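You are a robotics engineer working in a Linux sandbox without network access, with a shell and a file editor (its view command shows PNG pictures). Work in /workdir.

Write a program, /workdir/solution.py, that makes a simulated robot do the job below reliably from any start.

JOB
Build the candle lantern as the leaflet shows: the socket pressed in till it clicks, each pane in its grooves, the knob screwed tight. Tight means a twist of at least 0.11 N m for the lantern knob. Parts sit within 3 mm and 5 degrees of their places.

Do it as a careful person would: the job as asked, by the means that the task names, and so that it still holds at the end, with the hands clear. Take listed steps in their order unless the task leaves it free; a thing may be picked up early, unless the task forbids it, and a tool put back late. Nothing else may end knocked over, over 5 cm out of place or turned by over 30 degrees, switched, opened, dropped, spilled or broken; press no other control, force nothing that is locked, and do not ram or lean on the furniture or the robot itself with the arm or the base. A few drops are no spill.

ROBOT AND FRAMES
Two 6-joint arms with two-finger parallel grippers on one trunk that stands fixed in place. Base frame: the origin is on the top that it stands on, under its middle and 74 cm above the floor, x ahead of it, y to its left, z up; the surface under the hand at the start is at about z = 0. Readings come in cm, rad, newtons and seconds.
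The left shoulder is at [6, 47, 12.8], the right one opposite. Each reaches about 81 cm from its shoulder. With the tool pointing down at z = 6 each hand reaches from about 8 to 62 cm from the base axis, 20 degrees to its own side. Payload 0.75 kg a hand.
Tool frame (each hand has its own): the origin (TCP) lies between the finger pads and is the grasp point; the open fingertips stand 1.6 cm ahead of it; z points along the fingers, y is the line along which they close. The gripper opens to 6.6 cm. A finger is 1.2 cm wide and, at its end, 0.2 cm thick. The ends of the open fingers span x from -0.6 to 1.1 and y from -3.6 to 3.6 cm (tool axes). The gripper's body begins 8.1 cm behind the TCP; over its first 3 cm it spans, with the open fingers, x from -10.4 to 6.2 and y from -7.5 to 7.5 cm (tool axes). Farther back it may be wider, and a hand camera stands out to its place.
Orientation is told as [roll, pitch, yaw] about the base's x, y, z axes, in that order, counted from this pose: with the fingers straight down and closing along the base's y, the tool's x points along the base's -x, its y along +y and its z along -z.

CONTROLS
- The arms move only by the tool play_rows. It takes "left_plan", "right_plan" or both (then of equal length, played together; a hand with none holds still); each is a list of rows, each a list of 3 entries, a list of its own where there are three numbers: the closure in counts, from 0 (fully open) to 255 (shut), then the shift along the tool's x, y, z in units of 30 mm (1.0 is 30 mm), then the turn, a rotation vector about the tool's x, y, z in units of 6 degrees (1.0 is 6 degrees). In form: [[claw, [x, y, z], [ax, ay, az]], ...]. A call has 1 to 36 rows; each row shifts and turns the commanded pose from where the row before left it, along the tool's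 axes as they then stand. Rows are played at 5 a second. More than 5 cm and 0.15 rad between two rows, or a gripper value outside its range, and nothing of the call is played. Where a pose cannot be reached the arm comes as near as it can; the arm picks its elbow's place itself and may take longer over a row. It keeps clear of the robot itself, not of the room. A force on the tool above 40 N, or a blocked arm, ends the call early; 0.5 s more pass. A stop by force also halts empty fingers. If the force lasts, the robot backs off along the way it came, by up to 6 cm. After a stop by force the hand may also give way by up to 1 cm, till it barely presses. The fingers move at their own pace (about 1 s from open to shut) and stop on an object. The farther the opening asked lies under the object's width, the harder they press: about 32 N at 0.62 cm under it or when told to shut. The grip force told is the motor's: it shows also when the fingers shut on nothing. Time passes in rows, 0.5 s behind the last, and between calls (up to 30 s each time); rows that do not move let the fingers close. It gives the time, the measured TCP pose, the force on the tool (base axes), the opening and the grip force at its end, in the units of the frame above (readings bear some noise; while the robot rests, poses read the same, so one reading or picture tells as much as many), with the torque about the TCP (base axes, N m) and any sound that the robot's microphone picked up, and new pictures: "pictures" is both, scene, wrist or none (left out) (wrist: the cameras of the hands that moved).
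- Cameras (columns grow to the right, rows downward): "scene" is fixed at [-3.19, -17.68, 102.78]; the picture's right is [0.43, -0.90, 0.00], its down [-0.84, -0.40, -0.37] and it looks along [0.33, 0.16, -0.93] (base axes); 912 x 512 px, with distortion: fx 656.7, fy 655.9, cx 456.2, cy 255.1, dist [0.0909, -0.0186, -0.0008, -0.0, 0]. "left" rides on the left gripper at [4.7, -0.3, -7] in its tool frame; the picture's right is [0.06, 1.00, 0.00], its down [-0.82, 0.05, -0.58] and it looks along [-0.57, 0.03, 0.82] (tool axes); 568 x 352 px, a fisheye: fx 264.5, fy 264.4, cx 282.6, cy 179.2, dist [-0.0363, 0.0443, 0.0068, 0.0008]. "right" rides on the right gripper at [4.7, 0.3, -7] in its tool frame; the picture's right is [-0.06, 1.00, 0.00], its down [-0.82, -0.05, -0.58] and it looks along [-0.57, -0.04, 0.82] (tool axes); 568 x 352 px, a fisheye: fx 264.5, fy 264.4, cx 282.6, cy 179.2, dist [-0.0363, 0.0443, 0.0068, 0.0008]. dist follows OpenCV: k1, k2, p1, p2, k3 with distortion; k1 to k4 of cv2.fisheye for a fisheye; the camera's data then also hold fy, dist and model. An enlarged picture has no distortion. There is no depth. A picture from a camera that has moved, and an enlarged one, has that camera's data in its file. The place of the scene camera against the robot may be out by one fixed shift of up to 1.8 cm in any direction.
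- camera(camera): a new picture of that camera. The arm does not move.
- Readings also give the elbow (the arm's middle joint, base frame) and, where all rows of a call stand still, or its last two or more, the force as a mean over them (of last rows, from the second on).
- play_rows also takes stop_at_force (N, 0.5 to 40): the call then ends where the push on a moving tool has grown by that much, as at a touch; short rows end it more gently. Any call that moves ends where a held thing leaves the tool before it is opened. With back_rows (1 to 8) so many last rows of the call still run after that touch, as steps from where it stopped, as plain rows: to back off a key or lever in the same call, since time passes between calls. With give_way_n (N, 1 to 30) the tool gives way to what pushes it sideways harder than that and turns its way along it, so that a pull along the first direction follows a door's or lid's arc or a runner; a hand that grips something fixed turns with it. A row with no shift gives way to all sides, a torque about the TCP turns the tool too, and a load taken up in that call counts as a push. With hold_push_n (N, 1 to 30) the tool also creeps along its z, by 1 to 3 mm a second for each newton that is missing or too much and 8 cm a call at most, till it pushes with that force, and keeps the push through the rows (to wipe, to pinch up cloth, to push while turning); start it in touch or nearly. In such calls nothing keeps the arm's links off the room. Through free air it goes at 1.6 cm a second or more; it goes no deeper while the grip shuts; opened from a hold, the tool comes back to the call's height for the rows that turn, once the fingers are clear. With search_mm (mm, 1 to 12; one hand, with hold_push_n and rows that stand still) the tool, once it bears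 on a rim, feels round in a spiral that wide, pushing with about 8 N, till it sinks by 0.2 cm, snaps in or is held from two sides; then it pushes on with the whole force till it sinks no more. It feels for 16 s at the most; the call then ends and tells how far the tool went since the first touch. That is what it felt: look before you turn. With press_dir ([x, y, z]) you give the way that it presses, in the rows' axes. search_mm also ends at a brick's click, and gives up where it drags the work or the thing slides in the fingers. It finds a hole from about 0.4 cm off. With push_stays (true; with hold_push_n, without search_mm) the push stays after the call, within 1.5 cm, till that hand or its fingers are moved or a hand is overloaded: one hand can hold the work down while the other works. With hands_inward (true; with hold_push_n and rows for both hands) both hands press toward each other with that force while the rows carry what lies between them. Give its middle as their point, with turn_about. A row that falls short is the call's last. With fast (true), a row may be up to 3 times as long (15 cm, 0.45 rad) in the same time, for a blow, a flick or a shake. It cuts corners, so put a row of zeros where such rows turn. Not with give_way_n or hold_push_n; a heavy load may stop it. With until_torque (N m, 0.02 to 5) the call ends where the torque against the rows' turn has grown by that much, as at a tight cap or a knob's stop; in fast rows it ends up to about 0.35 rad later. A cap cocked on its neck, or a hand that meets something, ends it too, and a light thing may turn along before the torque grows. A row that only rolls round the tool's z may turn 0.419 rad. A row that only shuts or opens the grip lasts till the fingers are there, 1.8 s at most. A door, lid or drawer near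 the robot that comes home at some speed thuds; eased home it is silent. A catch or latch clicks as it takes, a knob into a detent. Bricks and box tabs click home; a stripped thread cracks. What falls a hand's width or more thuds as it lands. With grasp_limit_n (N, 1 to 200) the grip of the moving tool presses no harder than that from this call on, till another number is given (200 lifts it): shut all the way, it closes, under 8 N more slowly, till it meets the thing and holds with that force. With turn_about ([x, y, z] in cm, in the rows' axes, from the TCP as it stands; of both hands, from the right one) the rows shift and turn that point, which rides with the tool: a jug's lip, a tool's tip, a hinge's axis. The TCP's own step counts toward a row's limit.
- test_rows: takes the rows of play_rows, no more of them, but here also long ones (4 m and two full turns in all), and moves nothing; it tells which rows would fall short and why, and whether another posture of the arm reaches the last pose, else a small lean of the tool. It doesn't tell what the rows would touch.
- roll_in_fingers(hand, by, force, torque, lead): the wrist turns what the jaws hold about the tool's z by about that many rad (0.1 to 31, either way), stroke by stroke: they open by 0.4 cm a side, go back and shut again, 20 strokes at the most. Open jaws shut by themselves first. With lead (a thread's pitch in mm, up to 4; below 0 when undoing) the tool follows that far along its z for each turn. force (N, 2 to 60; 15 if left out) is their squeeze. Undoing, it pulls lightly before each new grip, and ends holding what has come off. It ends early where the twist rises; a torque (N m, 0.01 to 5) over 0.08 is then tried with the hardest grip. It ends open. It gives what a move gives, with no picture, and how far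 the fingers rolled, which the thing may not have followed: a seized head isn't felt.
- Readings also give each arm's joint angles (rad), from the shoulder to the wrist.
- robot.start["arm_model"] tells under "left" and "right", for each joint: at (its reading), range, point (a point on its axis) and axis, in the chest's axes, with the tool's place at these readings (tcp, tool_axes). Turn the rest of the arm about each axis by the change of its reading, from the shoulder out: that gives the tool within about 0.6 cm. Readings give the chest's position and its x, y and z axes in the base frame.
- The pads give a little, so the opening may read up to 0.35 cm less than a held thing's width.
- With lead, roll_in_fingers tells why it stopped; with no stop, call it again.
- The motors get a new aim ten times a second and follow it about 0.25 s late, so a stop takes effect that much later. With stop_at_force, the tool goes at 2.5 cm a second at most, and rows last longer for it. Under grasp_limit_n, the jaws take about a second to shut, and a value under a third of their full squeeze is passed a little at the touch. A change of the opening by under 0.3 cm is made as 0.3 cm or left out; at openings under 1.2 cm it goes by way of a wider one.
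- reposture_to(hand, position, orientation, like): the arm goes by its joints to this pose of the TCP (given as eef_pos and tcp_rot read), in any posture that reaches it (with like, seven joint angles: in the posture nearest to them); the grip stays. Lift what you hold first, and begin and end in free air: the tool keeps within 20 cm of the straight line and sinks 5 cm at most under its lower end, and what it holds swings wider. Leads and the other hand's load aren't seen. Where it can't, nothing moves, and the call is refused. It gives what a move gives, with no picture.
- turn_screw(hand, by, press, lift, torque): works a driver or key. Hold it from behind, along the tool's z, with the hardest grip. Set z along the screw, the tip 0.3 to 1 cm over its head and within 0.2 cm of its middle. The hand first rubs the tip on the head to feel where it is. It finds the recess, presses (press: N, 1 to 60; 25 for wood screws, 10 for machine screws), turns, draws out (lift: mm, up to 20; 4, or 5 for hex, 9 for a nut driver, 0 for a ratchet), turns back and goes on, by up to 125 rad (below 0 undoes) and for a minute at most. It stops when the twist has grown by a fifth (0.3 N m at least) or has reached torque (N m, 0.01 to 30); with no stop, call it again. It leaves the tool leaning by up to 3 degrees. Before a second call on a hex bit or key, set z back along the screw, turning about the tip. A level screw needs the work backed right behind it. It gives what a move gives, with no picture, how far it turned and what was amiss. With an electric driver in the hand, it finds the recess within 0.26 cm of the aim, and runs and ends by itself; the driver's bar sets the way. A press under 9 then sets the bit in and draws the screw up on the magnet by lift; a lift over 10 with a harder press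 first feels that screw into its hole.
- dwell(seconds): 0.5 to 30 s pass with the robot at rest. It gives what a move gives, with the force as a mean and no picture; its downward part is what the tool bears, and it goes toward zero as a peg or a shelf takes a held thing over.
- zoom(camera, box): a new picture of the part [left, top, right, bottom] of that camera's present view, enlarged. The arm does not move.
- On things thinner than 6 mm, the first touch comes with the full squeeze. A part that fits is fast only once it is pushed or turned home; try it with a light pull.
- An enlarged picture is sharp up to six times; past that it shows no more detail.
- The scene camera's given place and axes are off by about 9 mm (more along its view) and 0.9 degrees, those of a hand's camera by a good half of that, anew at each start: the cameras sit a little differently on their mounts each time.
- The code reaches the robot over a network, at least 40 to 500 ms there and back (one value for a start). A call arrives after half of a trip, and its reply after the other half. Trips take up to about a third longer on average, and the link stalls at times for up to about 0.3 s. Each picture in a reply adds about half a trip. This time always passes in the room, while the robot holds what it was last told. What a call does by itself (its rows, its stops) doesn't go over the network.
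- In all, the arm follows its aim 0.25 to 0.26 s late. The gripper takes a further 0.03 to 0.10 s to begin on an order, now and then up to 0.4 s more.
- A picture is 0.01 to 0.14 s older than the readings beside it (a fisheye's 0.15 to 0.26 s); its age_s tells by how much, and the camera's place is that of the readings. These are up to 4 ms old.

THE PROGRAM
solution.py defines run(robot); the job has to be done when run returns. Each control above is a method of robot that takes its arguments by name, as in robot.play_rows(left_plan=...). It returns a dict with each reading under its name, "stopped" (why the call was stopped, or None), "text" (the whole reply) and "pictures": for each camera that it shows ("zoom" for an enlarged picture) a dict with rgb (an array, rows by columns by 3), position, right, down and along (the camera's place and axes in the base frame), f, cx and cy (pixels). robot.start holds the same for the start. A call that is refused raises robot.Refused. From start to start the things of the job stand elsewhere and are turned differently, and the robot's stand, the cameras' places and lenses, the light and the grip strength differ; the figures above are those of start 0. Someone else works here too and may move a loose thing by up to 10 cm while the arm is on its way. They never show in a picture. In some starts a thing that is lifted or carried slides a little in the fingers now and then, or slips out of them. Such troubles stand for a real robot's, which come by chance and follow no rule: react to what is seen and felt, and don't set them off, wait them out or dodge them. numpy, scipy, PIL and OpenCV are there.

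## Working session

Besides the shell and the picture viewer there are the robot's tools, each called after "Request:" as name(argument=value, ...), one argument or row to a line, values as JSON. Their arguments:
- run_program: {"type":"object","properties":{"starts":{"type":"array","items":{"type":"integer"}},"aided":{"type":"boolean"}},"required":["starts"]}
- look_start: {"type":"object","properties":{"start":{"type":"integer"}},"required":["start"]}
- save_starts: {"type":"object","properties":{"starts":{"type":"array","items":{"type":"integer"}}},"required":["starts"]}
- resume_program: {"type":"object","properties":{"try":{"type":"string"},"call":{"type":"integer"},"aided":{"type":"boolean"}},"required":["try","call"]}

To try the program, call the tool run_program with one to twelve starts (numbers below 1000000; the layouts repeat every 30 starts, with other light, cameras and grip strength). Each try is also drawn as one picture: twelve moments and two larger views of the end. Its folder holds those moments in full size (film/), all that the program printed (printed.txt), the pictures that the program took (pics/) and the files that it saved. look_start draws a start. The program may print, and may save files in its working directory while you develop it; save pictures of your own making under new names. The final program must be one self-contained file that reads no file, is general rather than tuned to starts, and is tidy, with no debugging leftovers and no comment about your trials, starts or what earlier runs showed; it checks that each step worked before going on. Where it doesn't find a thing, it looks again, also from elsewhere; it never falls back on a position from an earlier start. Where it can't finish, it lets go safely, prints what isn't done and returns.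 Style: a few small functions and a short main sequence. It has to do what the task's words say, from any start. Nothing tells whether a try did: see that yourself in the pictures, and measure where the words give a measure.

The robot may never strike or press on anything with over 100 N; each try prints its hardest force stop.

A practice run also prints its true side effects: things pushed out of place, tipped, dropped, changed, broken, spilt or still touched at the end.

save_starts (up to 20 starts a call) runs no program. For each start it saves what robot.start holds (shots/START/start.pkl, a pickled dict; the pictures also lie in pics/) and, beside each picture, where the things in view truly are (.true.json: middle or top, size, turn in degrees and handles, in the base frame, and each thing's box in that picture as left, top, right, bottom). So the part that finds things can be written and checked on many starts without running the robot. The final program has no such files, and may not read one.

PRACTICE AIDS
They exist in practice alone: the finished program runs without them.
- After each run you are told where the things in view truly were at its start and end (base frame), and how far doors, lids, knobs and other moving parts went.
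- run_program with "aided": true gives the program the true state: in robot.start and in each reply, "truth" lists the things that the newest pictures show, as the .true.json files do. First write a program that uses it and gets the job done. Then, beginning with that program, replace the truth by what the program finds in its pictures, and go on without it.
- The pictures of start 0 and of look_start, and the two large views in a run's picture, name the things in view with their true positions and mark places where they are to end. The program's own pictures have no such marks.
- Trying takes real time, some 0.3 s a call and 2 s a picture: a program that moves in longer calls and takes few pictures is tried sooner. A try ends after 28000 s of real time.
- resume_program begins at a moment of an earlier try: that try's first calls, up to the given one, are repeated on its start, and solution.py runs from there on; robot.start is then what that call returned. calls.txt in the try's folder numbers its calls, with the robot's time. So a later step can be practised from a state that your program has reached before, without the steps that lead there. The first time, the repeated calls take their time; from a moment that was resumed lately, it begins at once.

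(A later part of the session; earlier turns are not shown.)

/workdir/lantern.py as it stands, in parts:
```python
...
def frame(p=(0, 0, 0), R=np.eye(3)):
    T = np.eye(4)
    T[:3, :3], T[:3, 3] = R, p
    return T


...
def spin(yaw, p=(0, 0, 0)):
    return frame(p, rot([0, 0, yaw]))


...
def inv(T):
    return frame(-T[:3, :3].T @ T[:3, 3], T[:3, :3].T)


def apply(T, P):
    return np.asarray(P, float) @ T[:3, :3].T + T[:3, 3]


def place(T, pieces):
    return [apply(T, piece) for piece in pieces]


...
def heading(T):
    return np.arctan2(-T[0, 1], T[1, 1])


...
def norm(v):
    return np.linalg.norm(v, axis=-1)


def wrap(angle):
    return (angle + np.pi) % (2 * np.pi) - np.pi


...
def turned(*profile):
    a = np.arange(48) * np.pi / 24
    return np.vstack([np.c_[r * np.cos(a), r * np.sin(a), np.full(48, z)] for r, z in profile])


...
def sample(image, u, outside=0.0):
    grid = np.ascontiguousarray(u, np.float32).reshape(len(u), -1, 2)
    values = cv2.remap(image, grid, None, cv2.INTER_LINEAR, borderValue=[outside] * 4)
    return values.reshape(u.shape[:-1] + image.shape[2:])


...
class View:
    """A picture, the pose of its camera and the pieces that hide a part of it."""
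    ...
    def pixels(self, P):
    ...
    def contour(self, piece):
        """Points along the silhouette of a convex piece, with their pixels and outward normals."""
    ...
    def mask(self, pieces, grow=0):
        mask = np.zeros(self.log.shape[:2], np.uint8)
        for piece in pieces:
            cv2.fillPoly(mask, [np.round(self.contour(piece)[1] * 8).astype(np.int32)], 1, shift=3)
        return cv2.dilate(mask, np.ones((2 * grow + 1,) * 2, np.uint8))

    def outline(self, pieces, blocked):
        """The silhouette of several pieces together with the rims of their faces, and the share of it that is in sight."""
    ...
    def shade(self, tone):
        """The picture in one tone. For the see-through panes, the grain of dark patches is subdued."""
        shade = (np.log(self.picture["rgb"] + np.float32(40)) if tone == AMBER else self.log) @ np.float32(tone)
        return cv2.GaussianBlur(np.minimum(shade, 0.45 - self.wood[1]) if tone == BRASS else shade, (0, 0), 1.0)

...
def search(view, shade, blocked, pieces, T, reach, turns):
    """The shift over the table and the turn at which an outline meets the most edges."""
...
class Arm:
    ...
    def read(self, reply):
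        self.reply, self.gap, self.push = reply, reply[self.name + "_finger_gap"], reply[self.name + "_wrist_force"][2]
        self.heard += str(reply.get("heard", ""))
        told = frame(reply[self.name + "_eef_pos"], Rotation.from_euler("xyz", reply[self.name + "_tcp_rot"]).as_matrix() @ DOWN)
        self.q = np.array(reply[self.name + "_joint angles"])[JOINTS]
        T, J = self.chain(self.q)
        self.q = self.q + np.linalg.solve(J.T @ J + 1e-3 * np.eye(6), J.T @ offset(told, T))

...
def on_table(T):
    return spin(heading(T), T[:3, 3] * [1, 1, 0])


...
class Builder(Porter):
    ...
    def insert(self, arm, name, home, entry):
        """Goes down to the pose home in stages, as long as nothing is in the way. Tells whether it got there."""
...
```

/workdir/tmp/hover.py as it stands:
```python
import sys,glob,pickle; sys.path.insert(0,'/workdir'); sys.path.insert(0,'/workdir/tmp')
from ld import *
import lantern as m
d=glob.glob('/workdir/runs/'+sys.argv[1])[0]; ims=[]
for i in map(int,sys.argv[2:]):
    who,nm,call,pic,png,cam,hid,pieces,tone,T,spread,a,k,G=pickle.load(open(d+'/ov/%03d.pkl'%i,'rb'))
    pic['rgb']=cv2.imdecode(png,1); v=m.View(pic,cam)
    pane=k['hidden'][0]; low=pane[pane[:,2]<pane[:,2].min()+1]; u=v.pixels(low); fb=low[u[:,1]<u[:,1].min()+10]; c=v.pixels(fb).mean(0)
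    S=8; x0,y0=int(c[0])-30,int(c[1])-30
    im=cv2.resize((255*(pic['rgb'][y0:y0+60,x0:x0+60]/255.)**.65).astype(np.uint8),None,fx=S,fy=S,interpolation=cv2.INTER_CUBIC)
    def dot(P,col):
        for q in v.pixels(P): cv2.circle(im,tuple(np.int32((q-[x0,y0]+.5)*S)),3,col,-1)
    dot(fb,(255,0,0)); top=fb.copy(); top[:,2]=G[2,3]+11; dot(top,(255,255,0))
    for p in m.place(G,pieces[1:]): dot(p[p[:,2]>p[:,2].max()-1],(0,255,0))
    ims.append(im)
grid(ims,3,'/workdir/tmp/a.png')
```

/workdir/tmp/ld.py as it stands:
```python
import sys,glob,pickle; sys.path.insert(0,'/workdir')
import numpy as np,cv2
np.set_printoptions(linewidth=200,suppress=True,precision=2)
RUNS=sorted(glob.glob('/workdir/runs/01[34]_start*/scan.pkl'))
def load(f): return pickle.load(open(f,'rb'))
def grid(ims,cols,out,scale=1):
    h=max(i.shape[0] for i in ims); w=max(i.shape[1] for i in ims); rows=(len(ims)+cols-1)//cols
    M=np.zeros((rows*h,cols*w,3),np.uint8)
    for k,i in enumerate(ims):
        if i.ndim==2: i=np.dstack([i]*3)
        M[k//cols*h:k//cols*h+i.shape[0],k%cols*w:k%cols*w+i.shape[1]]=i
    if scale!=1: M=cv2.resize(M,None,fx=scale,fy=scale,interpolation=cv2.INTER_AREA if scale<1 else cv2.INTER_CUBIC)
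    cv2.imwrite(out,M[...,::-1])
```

View /workdir/tmp/a.png

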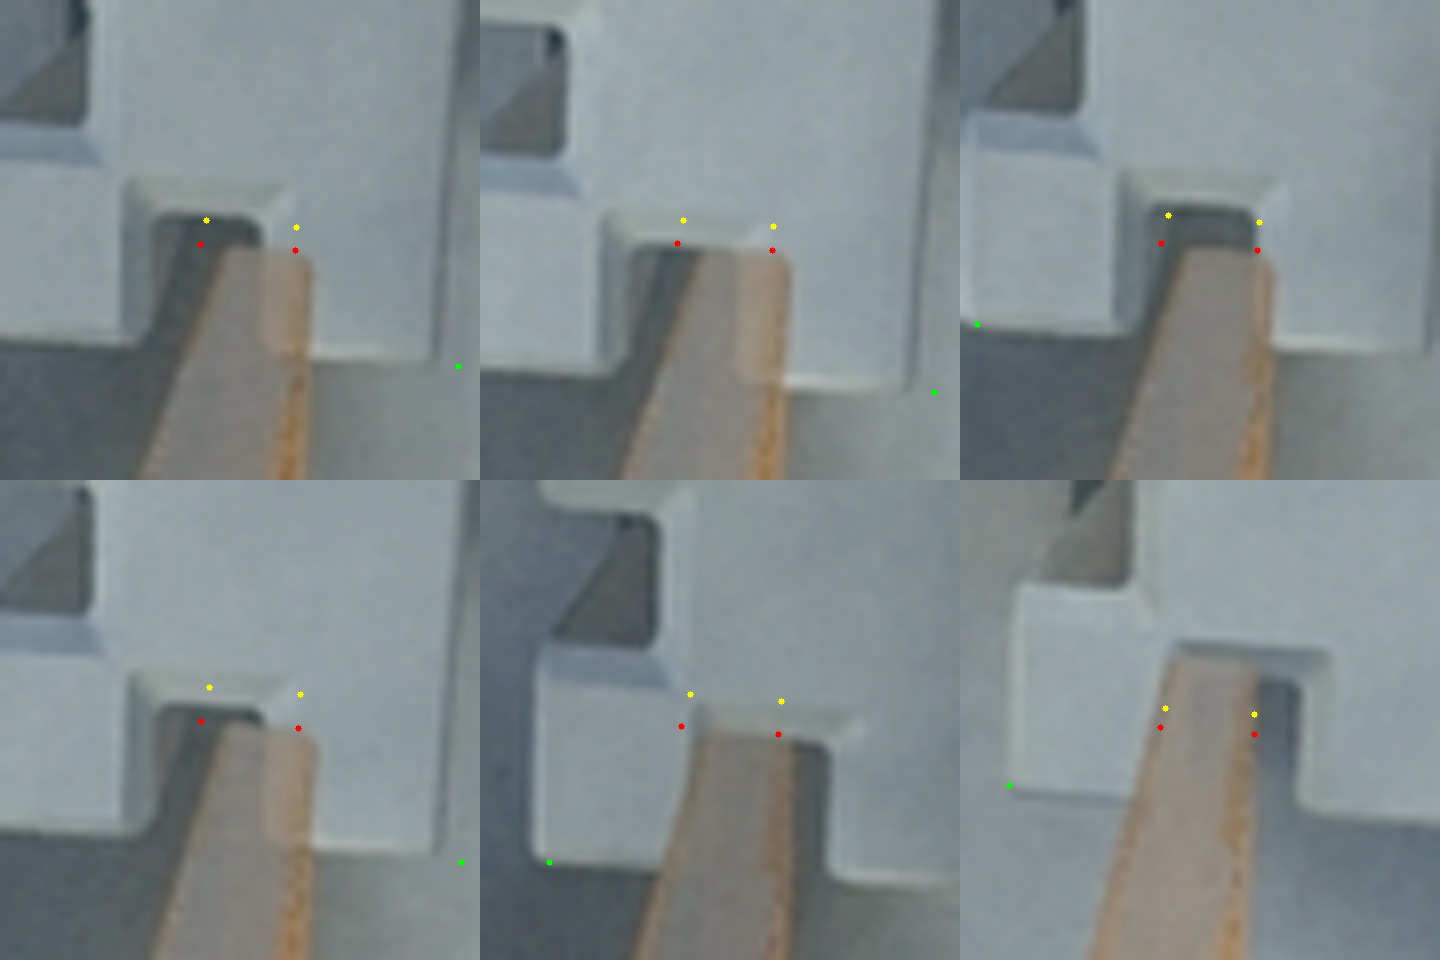

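```bash
cd /workdir
cat > tmp/hov2.py <<'E'
import sys,glob,pickle,re; sys.path.insert(0,'/workdir'); sys.path.insert(0,'/workdir/tmp')
from ld import *
import lantern as m
def samples(pats):
    for d in sorted(sum((glob.glob('/workdir/runs/'+p+'*') for p in pats),[])):
        L=open(d+'/log.txt').read().split('\n')
        for j,l in enumerate(L):
            if 'inspect pane' in l:
                i=int(l.split()[2][4:]); rest=L[j+1:j+40]
                out=next((x.split()[2:4] for x in rest if 'MISSED' in x or 'DEPTH' in x),['?','0'])
                sk=next((x for x in rest[:12] if 'sink dz' in x),None)
                F=float(re.search(r'F \[([^\]]*)\]',sk)[1].split(',')[2]) if sk else -1
                yield d,i,l.split()[5],out,F
def get(d,i):
    who,nm,call,pic,png,cam,hid,pieces,tone,T,spread,a,k,G=pickle.load(open(d+'/ov/%03d.pkl'%i,'rb'))
    pic['rgb']=cv2.imdecode(png,1); return who,m.View(pic,cam,hid),pieces,tone,T,spread,k,G
def post_shift(v,pieces,G,pane,c):
    """either-polarity match of the front post's top face"""
    best=min(range(1,5),key=lambda k:m.norm(m.apply(G,pieces[k].mean(0))[:2]-c[:2]))
    P=m.apply(G,pieces[best]); mid=P.mean(0); mid[2]=P[:,2].max()
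    R=G[:3,:3]; pc=m.apply(m.inv(G),mid); sx,sy=-np.sign(pc[:2])
    segs=[((-.8,-.8),(.8,-.8)),((-.8,-.8),(-.8,.8)),((.8,-.8),(.8,-.3)),((.8,.3),(.8,.8)),((-.8,.8),(-.3,.8)),((.3,.8),(.8,.8)),
          ((.4,-.2),(.8,-.2)),((.4,.2),(.8,.2)),((.38,-.2),(.38,.2)),((-.2,.4),(-.2,.8)),((.2,.4),(.2,.8)),((-.2,.38),(.2,.38))]
    pts=[];nr=[]
    for a,b in segs:
        a,b=np.array(a)*[sx,sy],np.array(b)*[sx,sy]; n=int(m.norm(b-a)/.05)
        for s in np.linspace(.1,.9,n): pts.append(np.r_[a+s*(b-a),0]); nr.append(np.r_[(b-a)[::-1]*[1,-1]/m.norm(b-a),0])
    W=mid+np.array(pts)@R.T; u=v.pixels(W); n=v.pixels(W+.01*np.array(nr)@R.T)-u; n/=m.norm(n)[:,None]
    keep=m.sample(v.mask([pane],4),u,1)==0; u,n=u[keep],n[keep]
    g=np.dstack(np.gradient(cv2.GaussianBlur(v.log[...,2],(0,0),.8))[::-1])
    S=np.mgrid[-7:7.1:.25,-7:7.1:.25].reshape(2,-1).T
    sc=np.minimum(abs((m.sample(g,u[:,None]+S)*n[:,None]).sum(2)),.06).mean(0)
    return S[sc.argmax()]*m.norm(mid-v.camera[:3,3])/v.picture['f'],sc.max()
if __name__=='__main__':
    rows=[]
    for d,i,k_,out,F in samples(['049','052','057','058']):
        try: who,v,pieces,tone,T,spread,k,G=get(d,i+2)
        except Exception: continue
        if who!='sight' or spread[2]!=0.05: continue
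        pane=k['hidden'][0]; low=pane[pane[:,2]<pane[:,2].min()+2]; u=v.pixels(low); fb=low[np.argsort(u[:,1])[:2]]; c=fb.mean(0)
        rear=low[np.argsort(u[:,1])[2:]].mean(0); ex=(rear-c)/m.norm(rear-c)
        up=pane[np.argsort(pane[:,2])[4:]].mean(0)-low.mean(0); up/=m.norm(up)
        # lower front part of the pane
        sub=np.vstack([fb,fb+ex*2,fb+up*4,fb+ex*2+up*4])
        sh=v.shade(m.AMBER); P,uu,n=v.contour(pane); near=m.norm(uu-v.pixels(c[None]))<28; uu,n=uu[near],n[near]
        g=np.dstack(np.gradient(sh)[::-1]); S=np.mgrid[-7:7.1:.25,-12:12.1:.25].reshape(2,-1).T
        w=1/np.maximum((n@n.T>.75).sum(1),1)
        sc=(np.clip(-(m.sample(g,uu[:,None]+S)*n[:,None]).sum(2),-.05,.15)*w[:,None]).sum(0)
        a=S[sc.argmax()]*m.norm(c-v.camera[:3,3])/v.picture['f']
        b,q=post_shift(v,pieces,G,pane,c)
        rows.append(np.r_[a,b,F,out[0]=='MISSED'])
        if abs(a-b).max()>.11 or out[0]=='MISSED' or F>6: print(d[14:],i+2,'pane',k_,'FB',a,'post',b,'%.3f'%q,'rel',a-b,*out,F)
    r=np.array(rows); print(len(r)); 
    for nm,x in (('FB',r[:,:2]),('post',r[:,2:4]),('rel',r[:,:2]-r[:,2:4])): print(nm,np.median(x,0).round(3),(1.48*np.median(abs(x-np.median(x,0)),0)).round(3),x.std(0).round(3))
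E
python tmp/hov2.py 2>&1 | cut -c1-130
```

```text
049_start101 67 pane 2 FB [0.04 0.01] post [-0.08  0.01] 0.049 rel [ 0.11 -0.  ] DEPTH -0.04 1.8
049_start103 57 pane 1 FB [-0.01  0.01] post [-0.12  0.  ] 0.058 rel [0.11 0.01] DEPTH 0.01 1.6
049_start157 71 pane 2 FB [-0.09  0.36] post [0.02 0.02] 0.058 rel [-0.12  0.34] DEPTH 0.24 0.4
052_start107 60 pane 1 FB [0.01 0.04] post [-0.1   0.02] 0.058 rel [0.12 0.01] DEPTH -0.02 2.3
057_start121 95 pane 3 FB [0.   0.01] post [-0.15  0.05] 0.042 rel [ 0.15 -0.03] DEPTH -0.05 1.7
058_start124 63 pane 1 FB [ 0.05 -0.24] post [-0.02 -0.01] 0.054 rel [ 0.07 -0.23] MISSED 9.46 -1
058_start124 66 pane 1 FB [0.01 0.01] post [-0.02  0.02] 0.056 rel [ 0.02 -0.01] MISSED 8.17 8.1
058_start124 69 pane 1 FB [-0.15 -0.13] post [-0.07  0.01] 0.056 rel [-0.08 -0.14] MISSED 8.48 9.5
058_start124 72 pane 1 FB [-0.14 -0.1 ] post [-0.03  0.01] 0.053 rel [-0.11 -0.11] MISSED 8.27 7.5
058_start124 75 pane 1 FB [-0.12 -0.05] post [-0.04  0.06] 0.053 rel [-0.08 -0.11] MISSED 8.53 9.5
058_start124 78 pane 1 FB [-0.09 -0.03] post [-0.06  0.01] 0.056 rel [-0.03 -0.04] MISSED 8.42 9.5
058_start124 81 pane 1 FB [-0.02 -0.34] post [-0.08  0.  ] 0.050 rel [ 0.06 -0.34] MISSED 7.54 1.6
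058_start124 84 pane 1 FB [-0.04  0.21] post [-0.07 -0.01] 0.058 rel [0.03 0.22] MISSED 8.37 9.0
058_start124 87 pane 1 FB [-0.03 -0.03] post [-0.06 -0.01] 0.059 rel [ 0.03 -0.02] MISSED 8.32 9.8
058_start124 90 pane 1 FB [-0.02  0.08] post [-0.04  0.01] 0.059 rel [0.02 0.07] MISSED 8.28 8.8
058_start128 71 pane 2 FB [0.03 0.02] post [-0.1   0.01] 0.057 rel [0.13 0.01] DEPTH -0.01 1.7
058_start128 81 pane 3 FB [-0.01  0.01] post [ 0.02 -0.02] 0.050 rel [-0.02  0.03] MISSED 0.34 2.1
058_start129 57 pane 1 FB [0.02 0.01] post [-0.11  0.  ] 0.057 rel [0.13 0.01] DEPTH -0.08 1.8
058_start131 77 pane 3 FB [0.02 0.01] post [-0.02  0.  ] 0.050 rel [0.04 0.01] MISSED 8.74 17.8
058_start131 90 pane 4 FB [ 0.   -0.18] post [-0.02  0.  ] 0.053 rel [ 0.02 -0.18] MISSED 0.38 1.4
058_start132 59 pane 1 FB [-0.05 -0.06] post [ 0.02 -0.06] 0.052 rel [-0.08  0.  ] MISSED 0.35 1.3
058_start134 59 pane 1 FB [ 0.06 -0.01] post [-0.12  0.01] 0.057 rel [ 0.17 -0.02] MISSED 8.77 16.4
058_start134 62 pane 1 FB [0.05 0.02] post [-0.12  0.04] 0.057 rel [ 0.17 -0.02] MISSED 8.74 14.3
058_start134 65 pane 1 FB [0.06 0.  ] post [-0.12  0.02] 0.057 rel [ 0.17 -0.02] MISSED 8.75 15.9
058_start134 68 pane 1 FB [0.06 0.  ] post [-0.11  0.  ] 0.057 rel [0.17 0.  ] MISSED 8.71 14.3
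058_start134 71 pane 1 FB [0.06 0.01] post [-0.12  0.  ] 0.056 rel [0.19 0.01] DEPTH -0.00 1.9
058_start134 81 pane 2 FB [ 0.04 -0.26] post [-0.02 -0.02] 0.057 rel [ 0.06 -0.24] MISSED 8.52 10.8
058_start134 84 pane 2 FB [ 0.02 -0.18] post [-0.02  0.02] 0.051 rel [ 0.05 -0.19] MISSED 9.31 -1
168
FB [0.01 0.01] [0.01 0.01] [0.03 0.06]
post [-0.01  0.  ] [0.04 0.02] [0.04 0.03]
rel [0.02 0.01] [0.04 0.04] [0.05 0.07]
```

```bash
cd /workdir && cat > tmp/hov3.py <<'E'
from hov2 import *
for d,i,k_,out,F in samples(['049_start10[13]','052_start107','057_start121','058_start12[389]','058_start134']):
    s=''
    for j in (1,2):
        who,v,pieces,tone,T,spread,k,G=get(d,i+j); pane=k['hidden'][0]
        cs=[m.apply(G,p.mean(0)) for p in pieces[1:5]]; cam=[m.apply(m.inv(v.camera),c*[1,1,0]+[0,0,11]) for c in cs]
        o=sorted(range(4),key=lambda q:cam[q][1]/cam[q][2]); fr=sorted(o[:2],key=lambda q:m.norm(cs[q][:2]-pane.mean(0)[:2])); re_=sorted(o[2:],key=lambda q:m.norm(cs[q][:2]-pane.mean(0)[:2]))
        for q in (fr[0],re_[0],fr[1],re_[1]):
            try:
                v.mask0=v.mask; mk=v.mask; v.mask=lambda p,g=0: mk(list(p)+v.hidden,g)
                b,sc=post_shift(v,pieces,G,pane,cs[q]); s+=' %+3.0f,%+3.0f(%2.0f)'%(100*b[0],100*b[1],1000*sc)
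            except Exception as e: s+='      -     '
            v.mask=mk
        s+=' |'
    print(d[23:],k_,s)
E
cd tmp; python hov3.py 2>&1 | grep -v -i "warn\|ret\b\|sc=" | cut -c1-150
```

```text
101 1   -4, +2(60)  -7, -4(60)  -8, +1(60) -14, -7(60) |  -1, +0(55)      -       +4, +2(60)  -9, -6(60) |
101 2   -4, +8(51)  -9, +2(58)  +4, -2(58)  -6, -3(58) |  -8, +1(49)      -       +0, -9(57)  -7, -3(58) |
101 3   -6, +0(46) -28,+26(60)  -8, +2(57)  -7, +2(59) |  -2, -2(47)      -       -2, +0(57)  -4, +2(58) |
101 4   -2, +4(54)  +4, -6(46)  -2, -6(59)  +4, -6(56) |  +1, +1(58)      -       -3, -7(58)  +0, -5(55) |
103 1   -4, +3(56)  -6, +1(60)  +8, +1(59)  -9, -1(59) | -12, +0(58)      -       +3, +0(59) -10, -2(59) |
103 2   +2, +2(54)  -3, -5(56)  +2, -7(57)  -6, -6(57) |  +2, -6(55)      -       +1, -9(57)  +1, -6(56) |
103 3   -1, -5(51) -30, -4(60) -13, +2(57)  -8, +3(58) |  +2, -1(52)      -       -3, -1(59)  +0, -3(57) |
103 4   -2, +1(54)  +5, -5(49)  -1, -7(59)  +0, -8(57) |  +2, +2(50)      -       -1, -5(58)  -3, -4(57) |
107 1   -3, +4(51)  -5, +2(60)  +6, +2(59)  -2, +2(59) | -10, +2(58)      -       +1, +2(59)  +0, -3(57) |
107 2   -2, +3(53)  -3, -2(56)  +0, -6(58)  -1, -4(58) |  +2, -4(54)      -       +3, -1(57)  +0, -4(57) |
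107 3   -1,-10(54) -11, -6(60)  -1, -6(58)  -5, -4(58) |  -2, -1(51)      -       -2, +0(58)  -4, -2(58) |
107 4   -7,+13(57)  +4, +4(56)  -8, +2(59)  -4, +4(58) |  -2, +5(54)      -       -6, +4(59)  -1, -1(58) |
121 1   +4, -3(53)  -5, -1(58) +11, +6(59) -10, -3(58) |  -4, -6(56)      -       +4, +4(59) -15, -5(57) |
121 2   -4, +2(49)  +2, -2(51)  +5,-10(56)  -1, -5(57) |  -5, -1(56)      -       +1, -6(56)  -3, -4(56) |
121 3   -7, +9(56)  -4, -2(54) -10, +0(56)  -7, +0(56) | -15, +5(42)      -       -2, -3(58)  -1, -2(58) |
121 4   -1, -1(60)  +5, -2(58)  -2, -8(59)  +1, -4(58) |  +2, +0(58)      -       -5, +2(58)  +0, -2(57) |
123 1   +1, -4(56)  +9, -7(48)  -4, -7(59)  +4, -8(57) |  +6, -4(57)      -       -2, -4(58)  +2, -5(57) |
123 2   +2, +1(56)  -4, +3(60)  -1, -2(60)  -7, +0(59) |  -8, -2(59)      -       +3, +0(59) -10, -1(57) |
123 3   -2, -3(55)  -6, -5(55)  -2,-14(56)  -4,-10(56) |  -2, -1(56)      -       -2, -8(56)  -2, -6(54) |
123 4   +3, -7(50) -30,+26(59)  -5, -1(57)  -6, +0(55) |  +3, -2(48)      -       -3, +3(58)  -4, -2(56) |
128 1   -3, +6(54)  +4, -4(49)  -1, -6(58)  -1, -4(58) |  +2, +5(50)      -       +0, -8(58)  +0, -4(58) |
128 2   -2, +0(59)  -5, +1(60)  +2, -4(59)  -5, +0(59) | -10, +1(57)      -       +0, -3(56)  -5, +0(57) |
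128 3   +1, -1(50)  -2, +0(59)  +2, -5(57)  -1, -2(57) |  +2, -2(50)      -       -1, -8(55)  -1, -4(56) |
128 3   -1, -3(54)  -3, -2(59)  -1,-10(56)  -2, -6(56) |  +1, -1(48)      -       -1, -8(56)  +0, -2(56) |
128 4   -3, -7(52)  -6, -2(57)  -8, +2(59)  -6, +2(58) |  -1, -4(50)      -       -3, +1(59)  -2, -2(58) |
129 1   -6, +2(58)  -9, +0(59)  -8, -1(60) -13, -4(60) | -11, +0(57)      -       +4, +0(59)  -9, -3(60) |
129 2   +3, +5(49)  -7, -4(56)  +6, -9(56)  -6, -5(57) |  -2, +7(52)      -       +3, -3(55)  -6, -4(56) |
129 3   -1, -4(58)  -8, -3(58) -11, +1(57)  -8, +0(59) |  +2, -5(44)      -       -2, +2(57)  +0, -1(58) |
129 4   -3, +6(54)  +3, -4(52)  -6, -4(58)  -3, -8(56) |  +3, +1(53)      -       +0, -7(57)  +0, -3(55) |
134 1  -10, -3(43) -11, -2(60)  +2, -3(59)  -9, -2(60) | -12, +1(57)      -       +2, +1(59)  -9, -2(59) |
134 1   -8, -2(44)  -9, +2(60)  +6, +2(59)  -6, +1(60) | -12, +4(57)      -       +2, +1(59)  -9, -1(59) |
134 1   -7, +3(44)  -9, +3(60)  +6, +3(59)  -6, +1(60) | -12, +2(57)      -       +2, +1(59)  -8, -1(59) |
134 1   -4, +0(45)  -7, +3(60)  +8, +4(59)  -4, +4(60) | -11, +0(57)      -       +1, -1(59)  -8, -2(59) |
134 1   -6, +3(44)  -7, +2(60)  +6, +0(59)  -6, +1(60) | -12, +0(56)      -       +1, -2(59)  -9, -2(59) |
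134 2   +0, +1(54)  -7, -2(56)  -2, -8(58)  -4, -5(57) |  -2, -2(57)      -       +1, +3(56)  -4, -2(57) |
134 2   +1, -3(53)  +0, -2(57)  -1,-10(58)  -2, -5(58) |  -2, +2(51)  +6, -2(51)  +1, +4(54)  -3, -3(57) |
134 2   +2, -6(56)  +0, -5(58)  +2, -2(55)  -1, -6(57) |  -1, +2(51)  +8, +0(52)  +3, +6(55)  -2, -3(57) |
134 3   -4, -3(51) -11, -4(60)  -7, -1(57)  -6, -4(58) | -11, -2(47)      -       -1, -3(58)  -2, -3(58) |
134 4   -1, -4(58)  +5, -1(56)  -2, -9(59)  +0, -4(58) |  +3, +2(59)      -       -3, +1(58)  +1, -1(57) |
```

```bash
cd /workdir && sed -e "s|^d=glob.*|ims=[]|" -e "s|for i in map(int,sys.argv\[2:\]):|for a_ in sys.argv[1:]:\n    d=glob.glob('/workdir/runs/'+a_.split(':')[0])[0]; i=int(a_.split(':')[1])|" -e "s/S=8/S=5/" tmp/hover.py > tmp/hover2.py && python tmp/hover2.py 058_start124:63 058_start124:66 058_start124:69 058_start131:77 058_start131:90 049_start157:71; grep -B9 -A1 "MISSED 8.74" runs/058_start131/log.txt | cut -c1-150
```

```text
286  644 fit#75 inspect pane 3 p [ 0.01  0.   -0.14] d [ 0.01  0.   -0.14] [-0.08 -0.17 -0.51] match 0.80 seen 0.67 f 500
287  644 fit#76 sight  p [ 2.26 21.31  0.04] d [-0.01 -0.08  0.07] [-0.07 -0.21 -0.02] match 0.85 seen 0.83 f 440
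287  644  lean left [ 1.52  0.02 -3.07]
288  650  land left n 1 miss 0.105 dz -0.06
289  650 fit#77 sight  p [ 2.13 21.33  0.03] d [-0.05 -0.    0.01] [-0.04  0.01  0.01] match 0.76 seen 0.88 f 491
289  650  lean left [ 1.53  0.06 -3.16]
294  662  land left n 5 miss 0.057 dz 0.05
294  662  free 1.0
295  664  sink dz 0.64 F [-1.1, -1.6, 17.8] turn [-15.   -17.11  -0.93] tq [ 0.06  0.28 -0.03]
295  664 MISSED 8.74 off 0.63
296  666  push left miss [-0.03  0.07  0.29] F [0.3, -0.2, -3.1]
```

View /workdir/tmp/a.png

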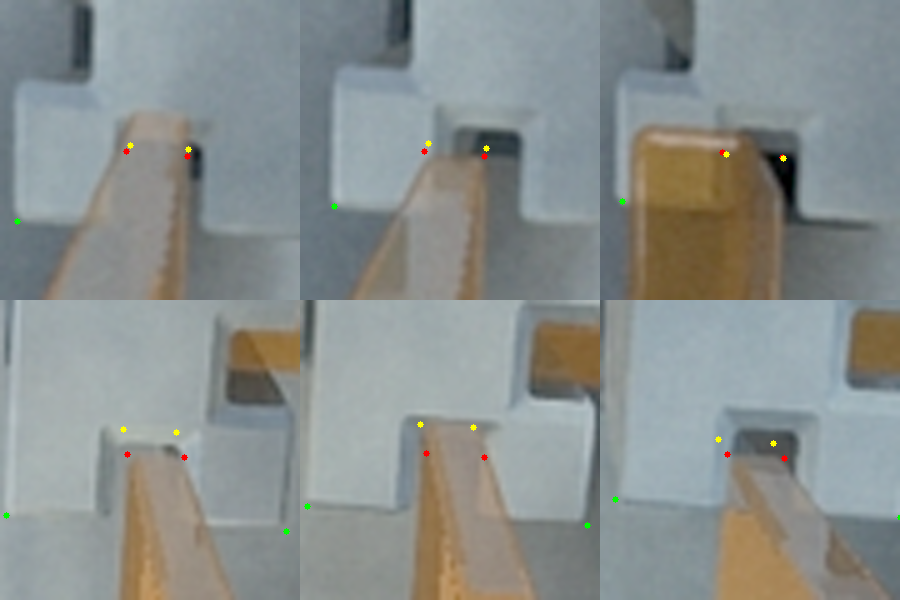

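```bash
cd /workdir && cat > tmp/ly.py <<'E'
from hov2 import *
K=[m.turned((0.8, 0), (0.8, 0.4)), m.turned((0.7, 0.4), (1.27, 0.7), (1.27, 1.8), (0.78, 2.3))]
LY=m.place(m.frame((-1.2,0,1.3),m.rot([0,m.QUARTER,0])),K)
ims=[]
def test(d,i,show):
    who,v,pieces,tone,T,spread,k,G=get(d,i); T=m.on_table(T)
    U,mu,_=m.fit(v,K,m.BRASS,T,[1,1,.5,.003,.003,.003],2.5)
    fits=[m.fit(v,LY,m.BRASS,m.spin(a,U[:3,3]*[1,1,0]),[1,1,.5,.01,.01,.2],0.6) for a in np.arange(24)*np.pi/12]
    o=sorted(fits,key=lambda f:-f[1]); b=o[0]; opp=max(f[1] for f in fits if abs(m.wrap(m.heading(f[0])-m.heading(b[0])))>.6)
    print(d[14:],i,'up %.2f lying %.2f other %.2f'%(mu,b[1],opp),'yaw %.0f'%np.degrees(m.heading(b[0])),b[0][:3,3])
    if show:
        im=(255*(v.picture['rgb']/255.)**.65).astype(np.uint8)
        for u in v.outline(m.place(b[0],LY),v.mask(v.hidden,4))[1][::2]: cv2.circle(im,tuple((u*8).round().astype(int)),8,(255,0,0),-1,cv2.LINE_AA,3)
        c=v.pixels(b[0][:3,3]+[[0,0,1.3]])[0].astype(int); ims.append(im[max(c[1]-150,0):c[1]+150,max(c[0]-150,0):c[0]+150])
for d in sorted(glob.glob('/workdir/runs/058*')+glob.glob('/workdir/runs/057*')):
    ids=[int(l.split()[2][4:]) for l in open(d+'/log.txt') if 'measure knob' in l]
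    for i in (ids[2:] if d.endswith('134') else ids[:1]): test(d,i,d.endswith('134'))
grid(ims,5,'/workdir/tmp/a.png')
E
cd tmp; time python ly.py
```

```text
057_start119 121 up 0.67 lying 0.45 other 0.40 yaw 48 [ 32.74 -32.88   0.06]
057_start120 114 up 0.68 lying 0.41 other 0.41 yaw -167 [37.35 -6.75  0.11]
057_start121 141 up 0.74 lying 0.53 other 0.40 yaw 89 [ 15.97 -13.84   0.43]
057_start122 114 up 0.68 lying 0.48 other 0.45 yaw 76 [ 31.38 -11.19  -0.03]
058_start123 122 up 0.70 lying 0.44 other 0.42 yaw 59 [  8.6  -32.52  -0.07]
058_start125 121 up 0.76 lying 0.49 other 0.41 yaw 45 [ 21.8  -26.46   0.04]
058_start126 118 up 0.00 lying 0.21 other 0.12 yaw -2 [ 35.89 -28.53  -0.35]
058_start128 134 up 0.68 lying 0.45 other 0.42 yaw 88 [ 10.94 -23.14   0.23]
058_start129 114 up 0.73 lying 0.50 other 0.41 yaw -13 [ 45.56 -48.95   0.27]
058_start130 118 up 0.65 lying 0.48 other 0.42 yaw 1 [ 45.38 -29.85   0.24]
058_start131 122 up 0.70 lying 0.48 other 0.48 yaw 73 [ 38.3  -15.9    0.05]
058_start132 129 up 0.76 lying 0.53 other 0.40 yaw 155 [38.17 -9.22  0.27]
058_start133 119 up 0.66 lying 0.46 other 0.37 yaw 58 [ 32.48 -14.14   0.07]
058_start134 152 up 0.43 lying 0.77 other 0.49 yaw -18 [36.99  4.51 -0.1 ]
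058_start134 153 up 0.36 lying 0.75 other 0.48 yaw -18 [36.97  4.54 -0.1 ]
058_start134 154 up 0.36 lying 0.74 other 0.38 yaw -19 [36.75  4.54 -0.37]
058_start134 155 up 0.37 lying 0.68 other 0.48 yaw -18 [36.96  4.53 -0.15]
058_start134 156 up 0.40 lying 0.84 other 0.46 yaw -18 [36.9   4.46 -0.23]
058_start134 157 up 0.37 lying 0.64 other 0.36 yaw -18 [36.75  4.59 -0.37]
058_start134 158 up 0.33 lying 0.79 other 0.45 yaw -18 [36.98  4.53 -0.07]
058_start134 159 up 0.36 lying 0.88 other 0.46 yaw -18 [36.86  4.44 -0.24]
058_start134 160 up 0.32 lying 0.83 other 0.47 yaw -18 [36.89  4.48 -0.29]
058_start134 161 up 0.37 lying 0.65 other 0.40 yaw -18 [36.76  4.6  -0.4 ]
058_start135 122 up 0.66 lying 0.47 other 0.44 yaw 14 [ 32.9  -36.83   0.15]
real	0m11.190s
user	0m11.264s
sys	0m0.100s
```

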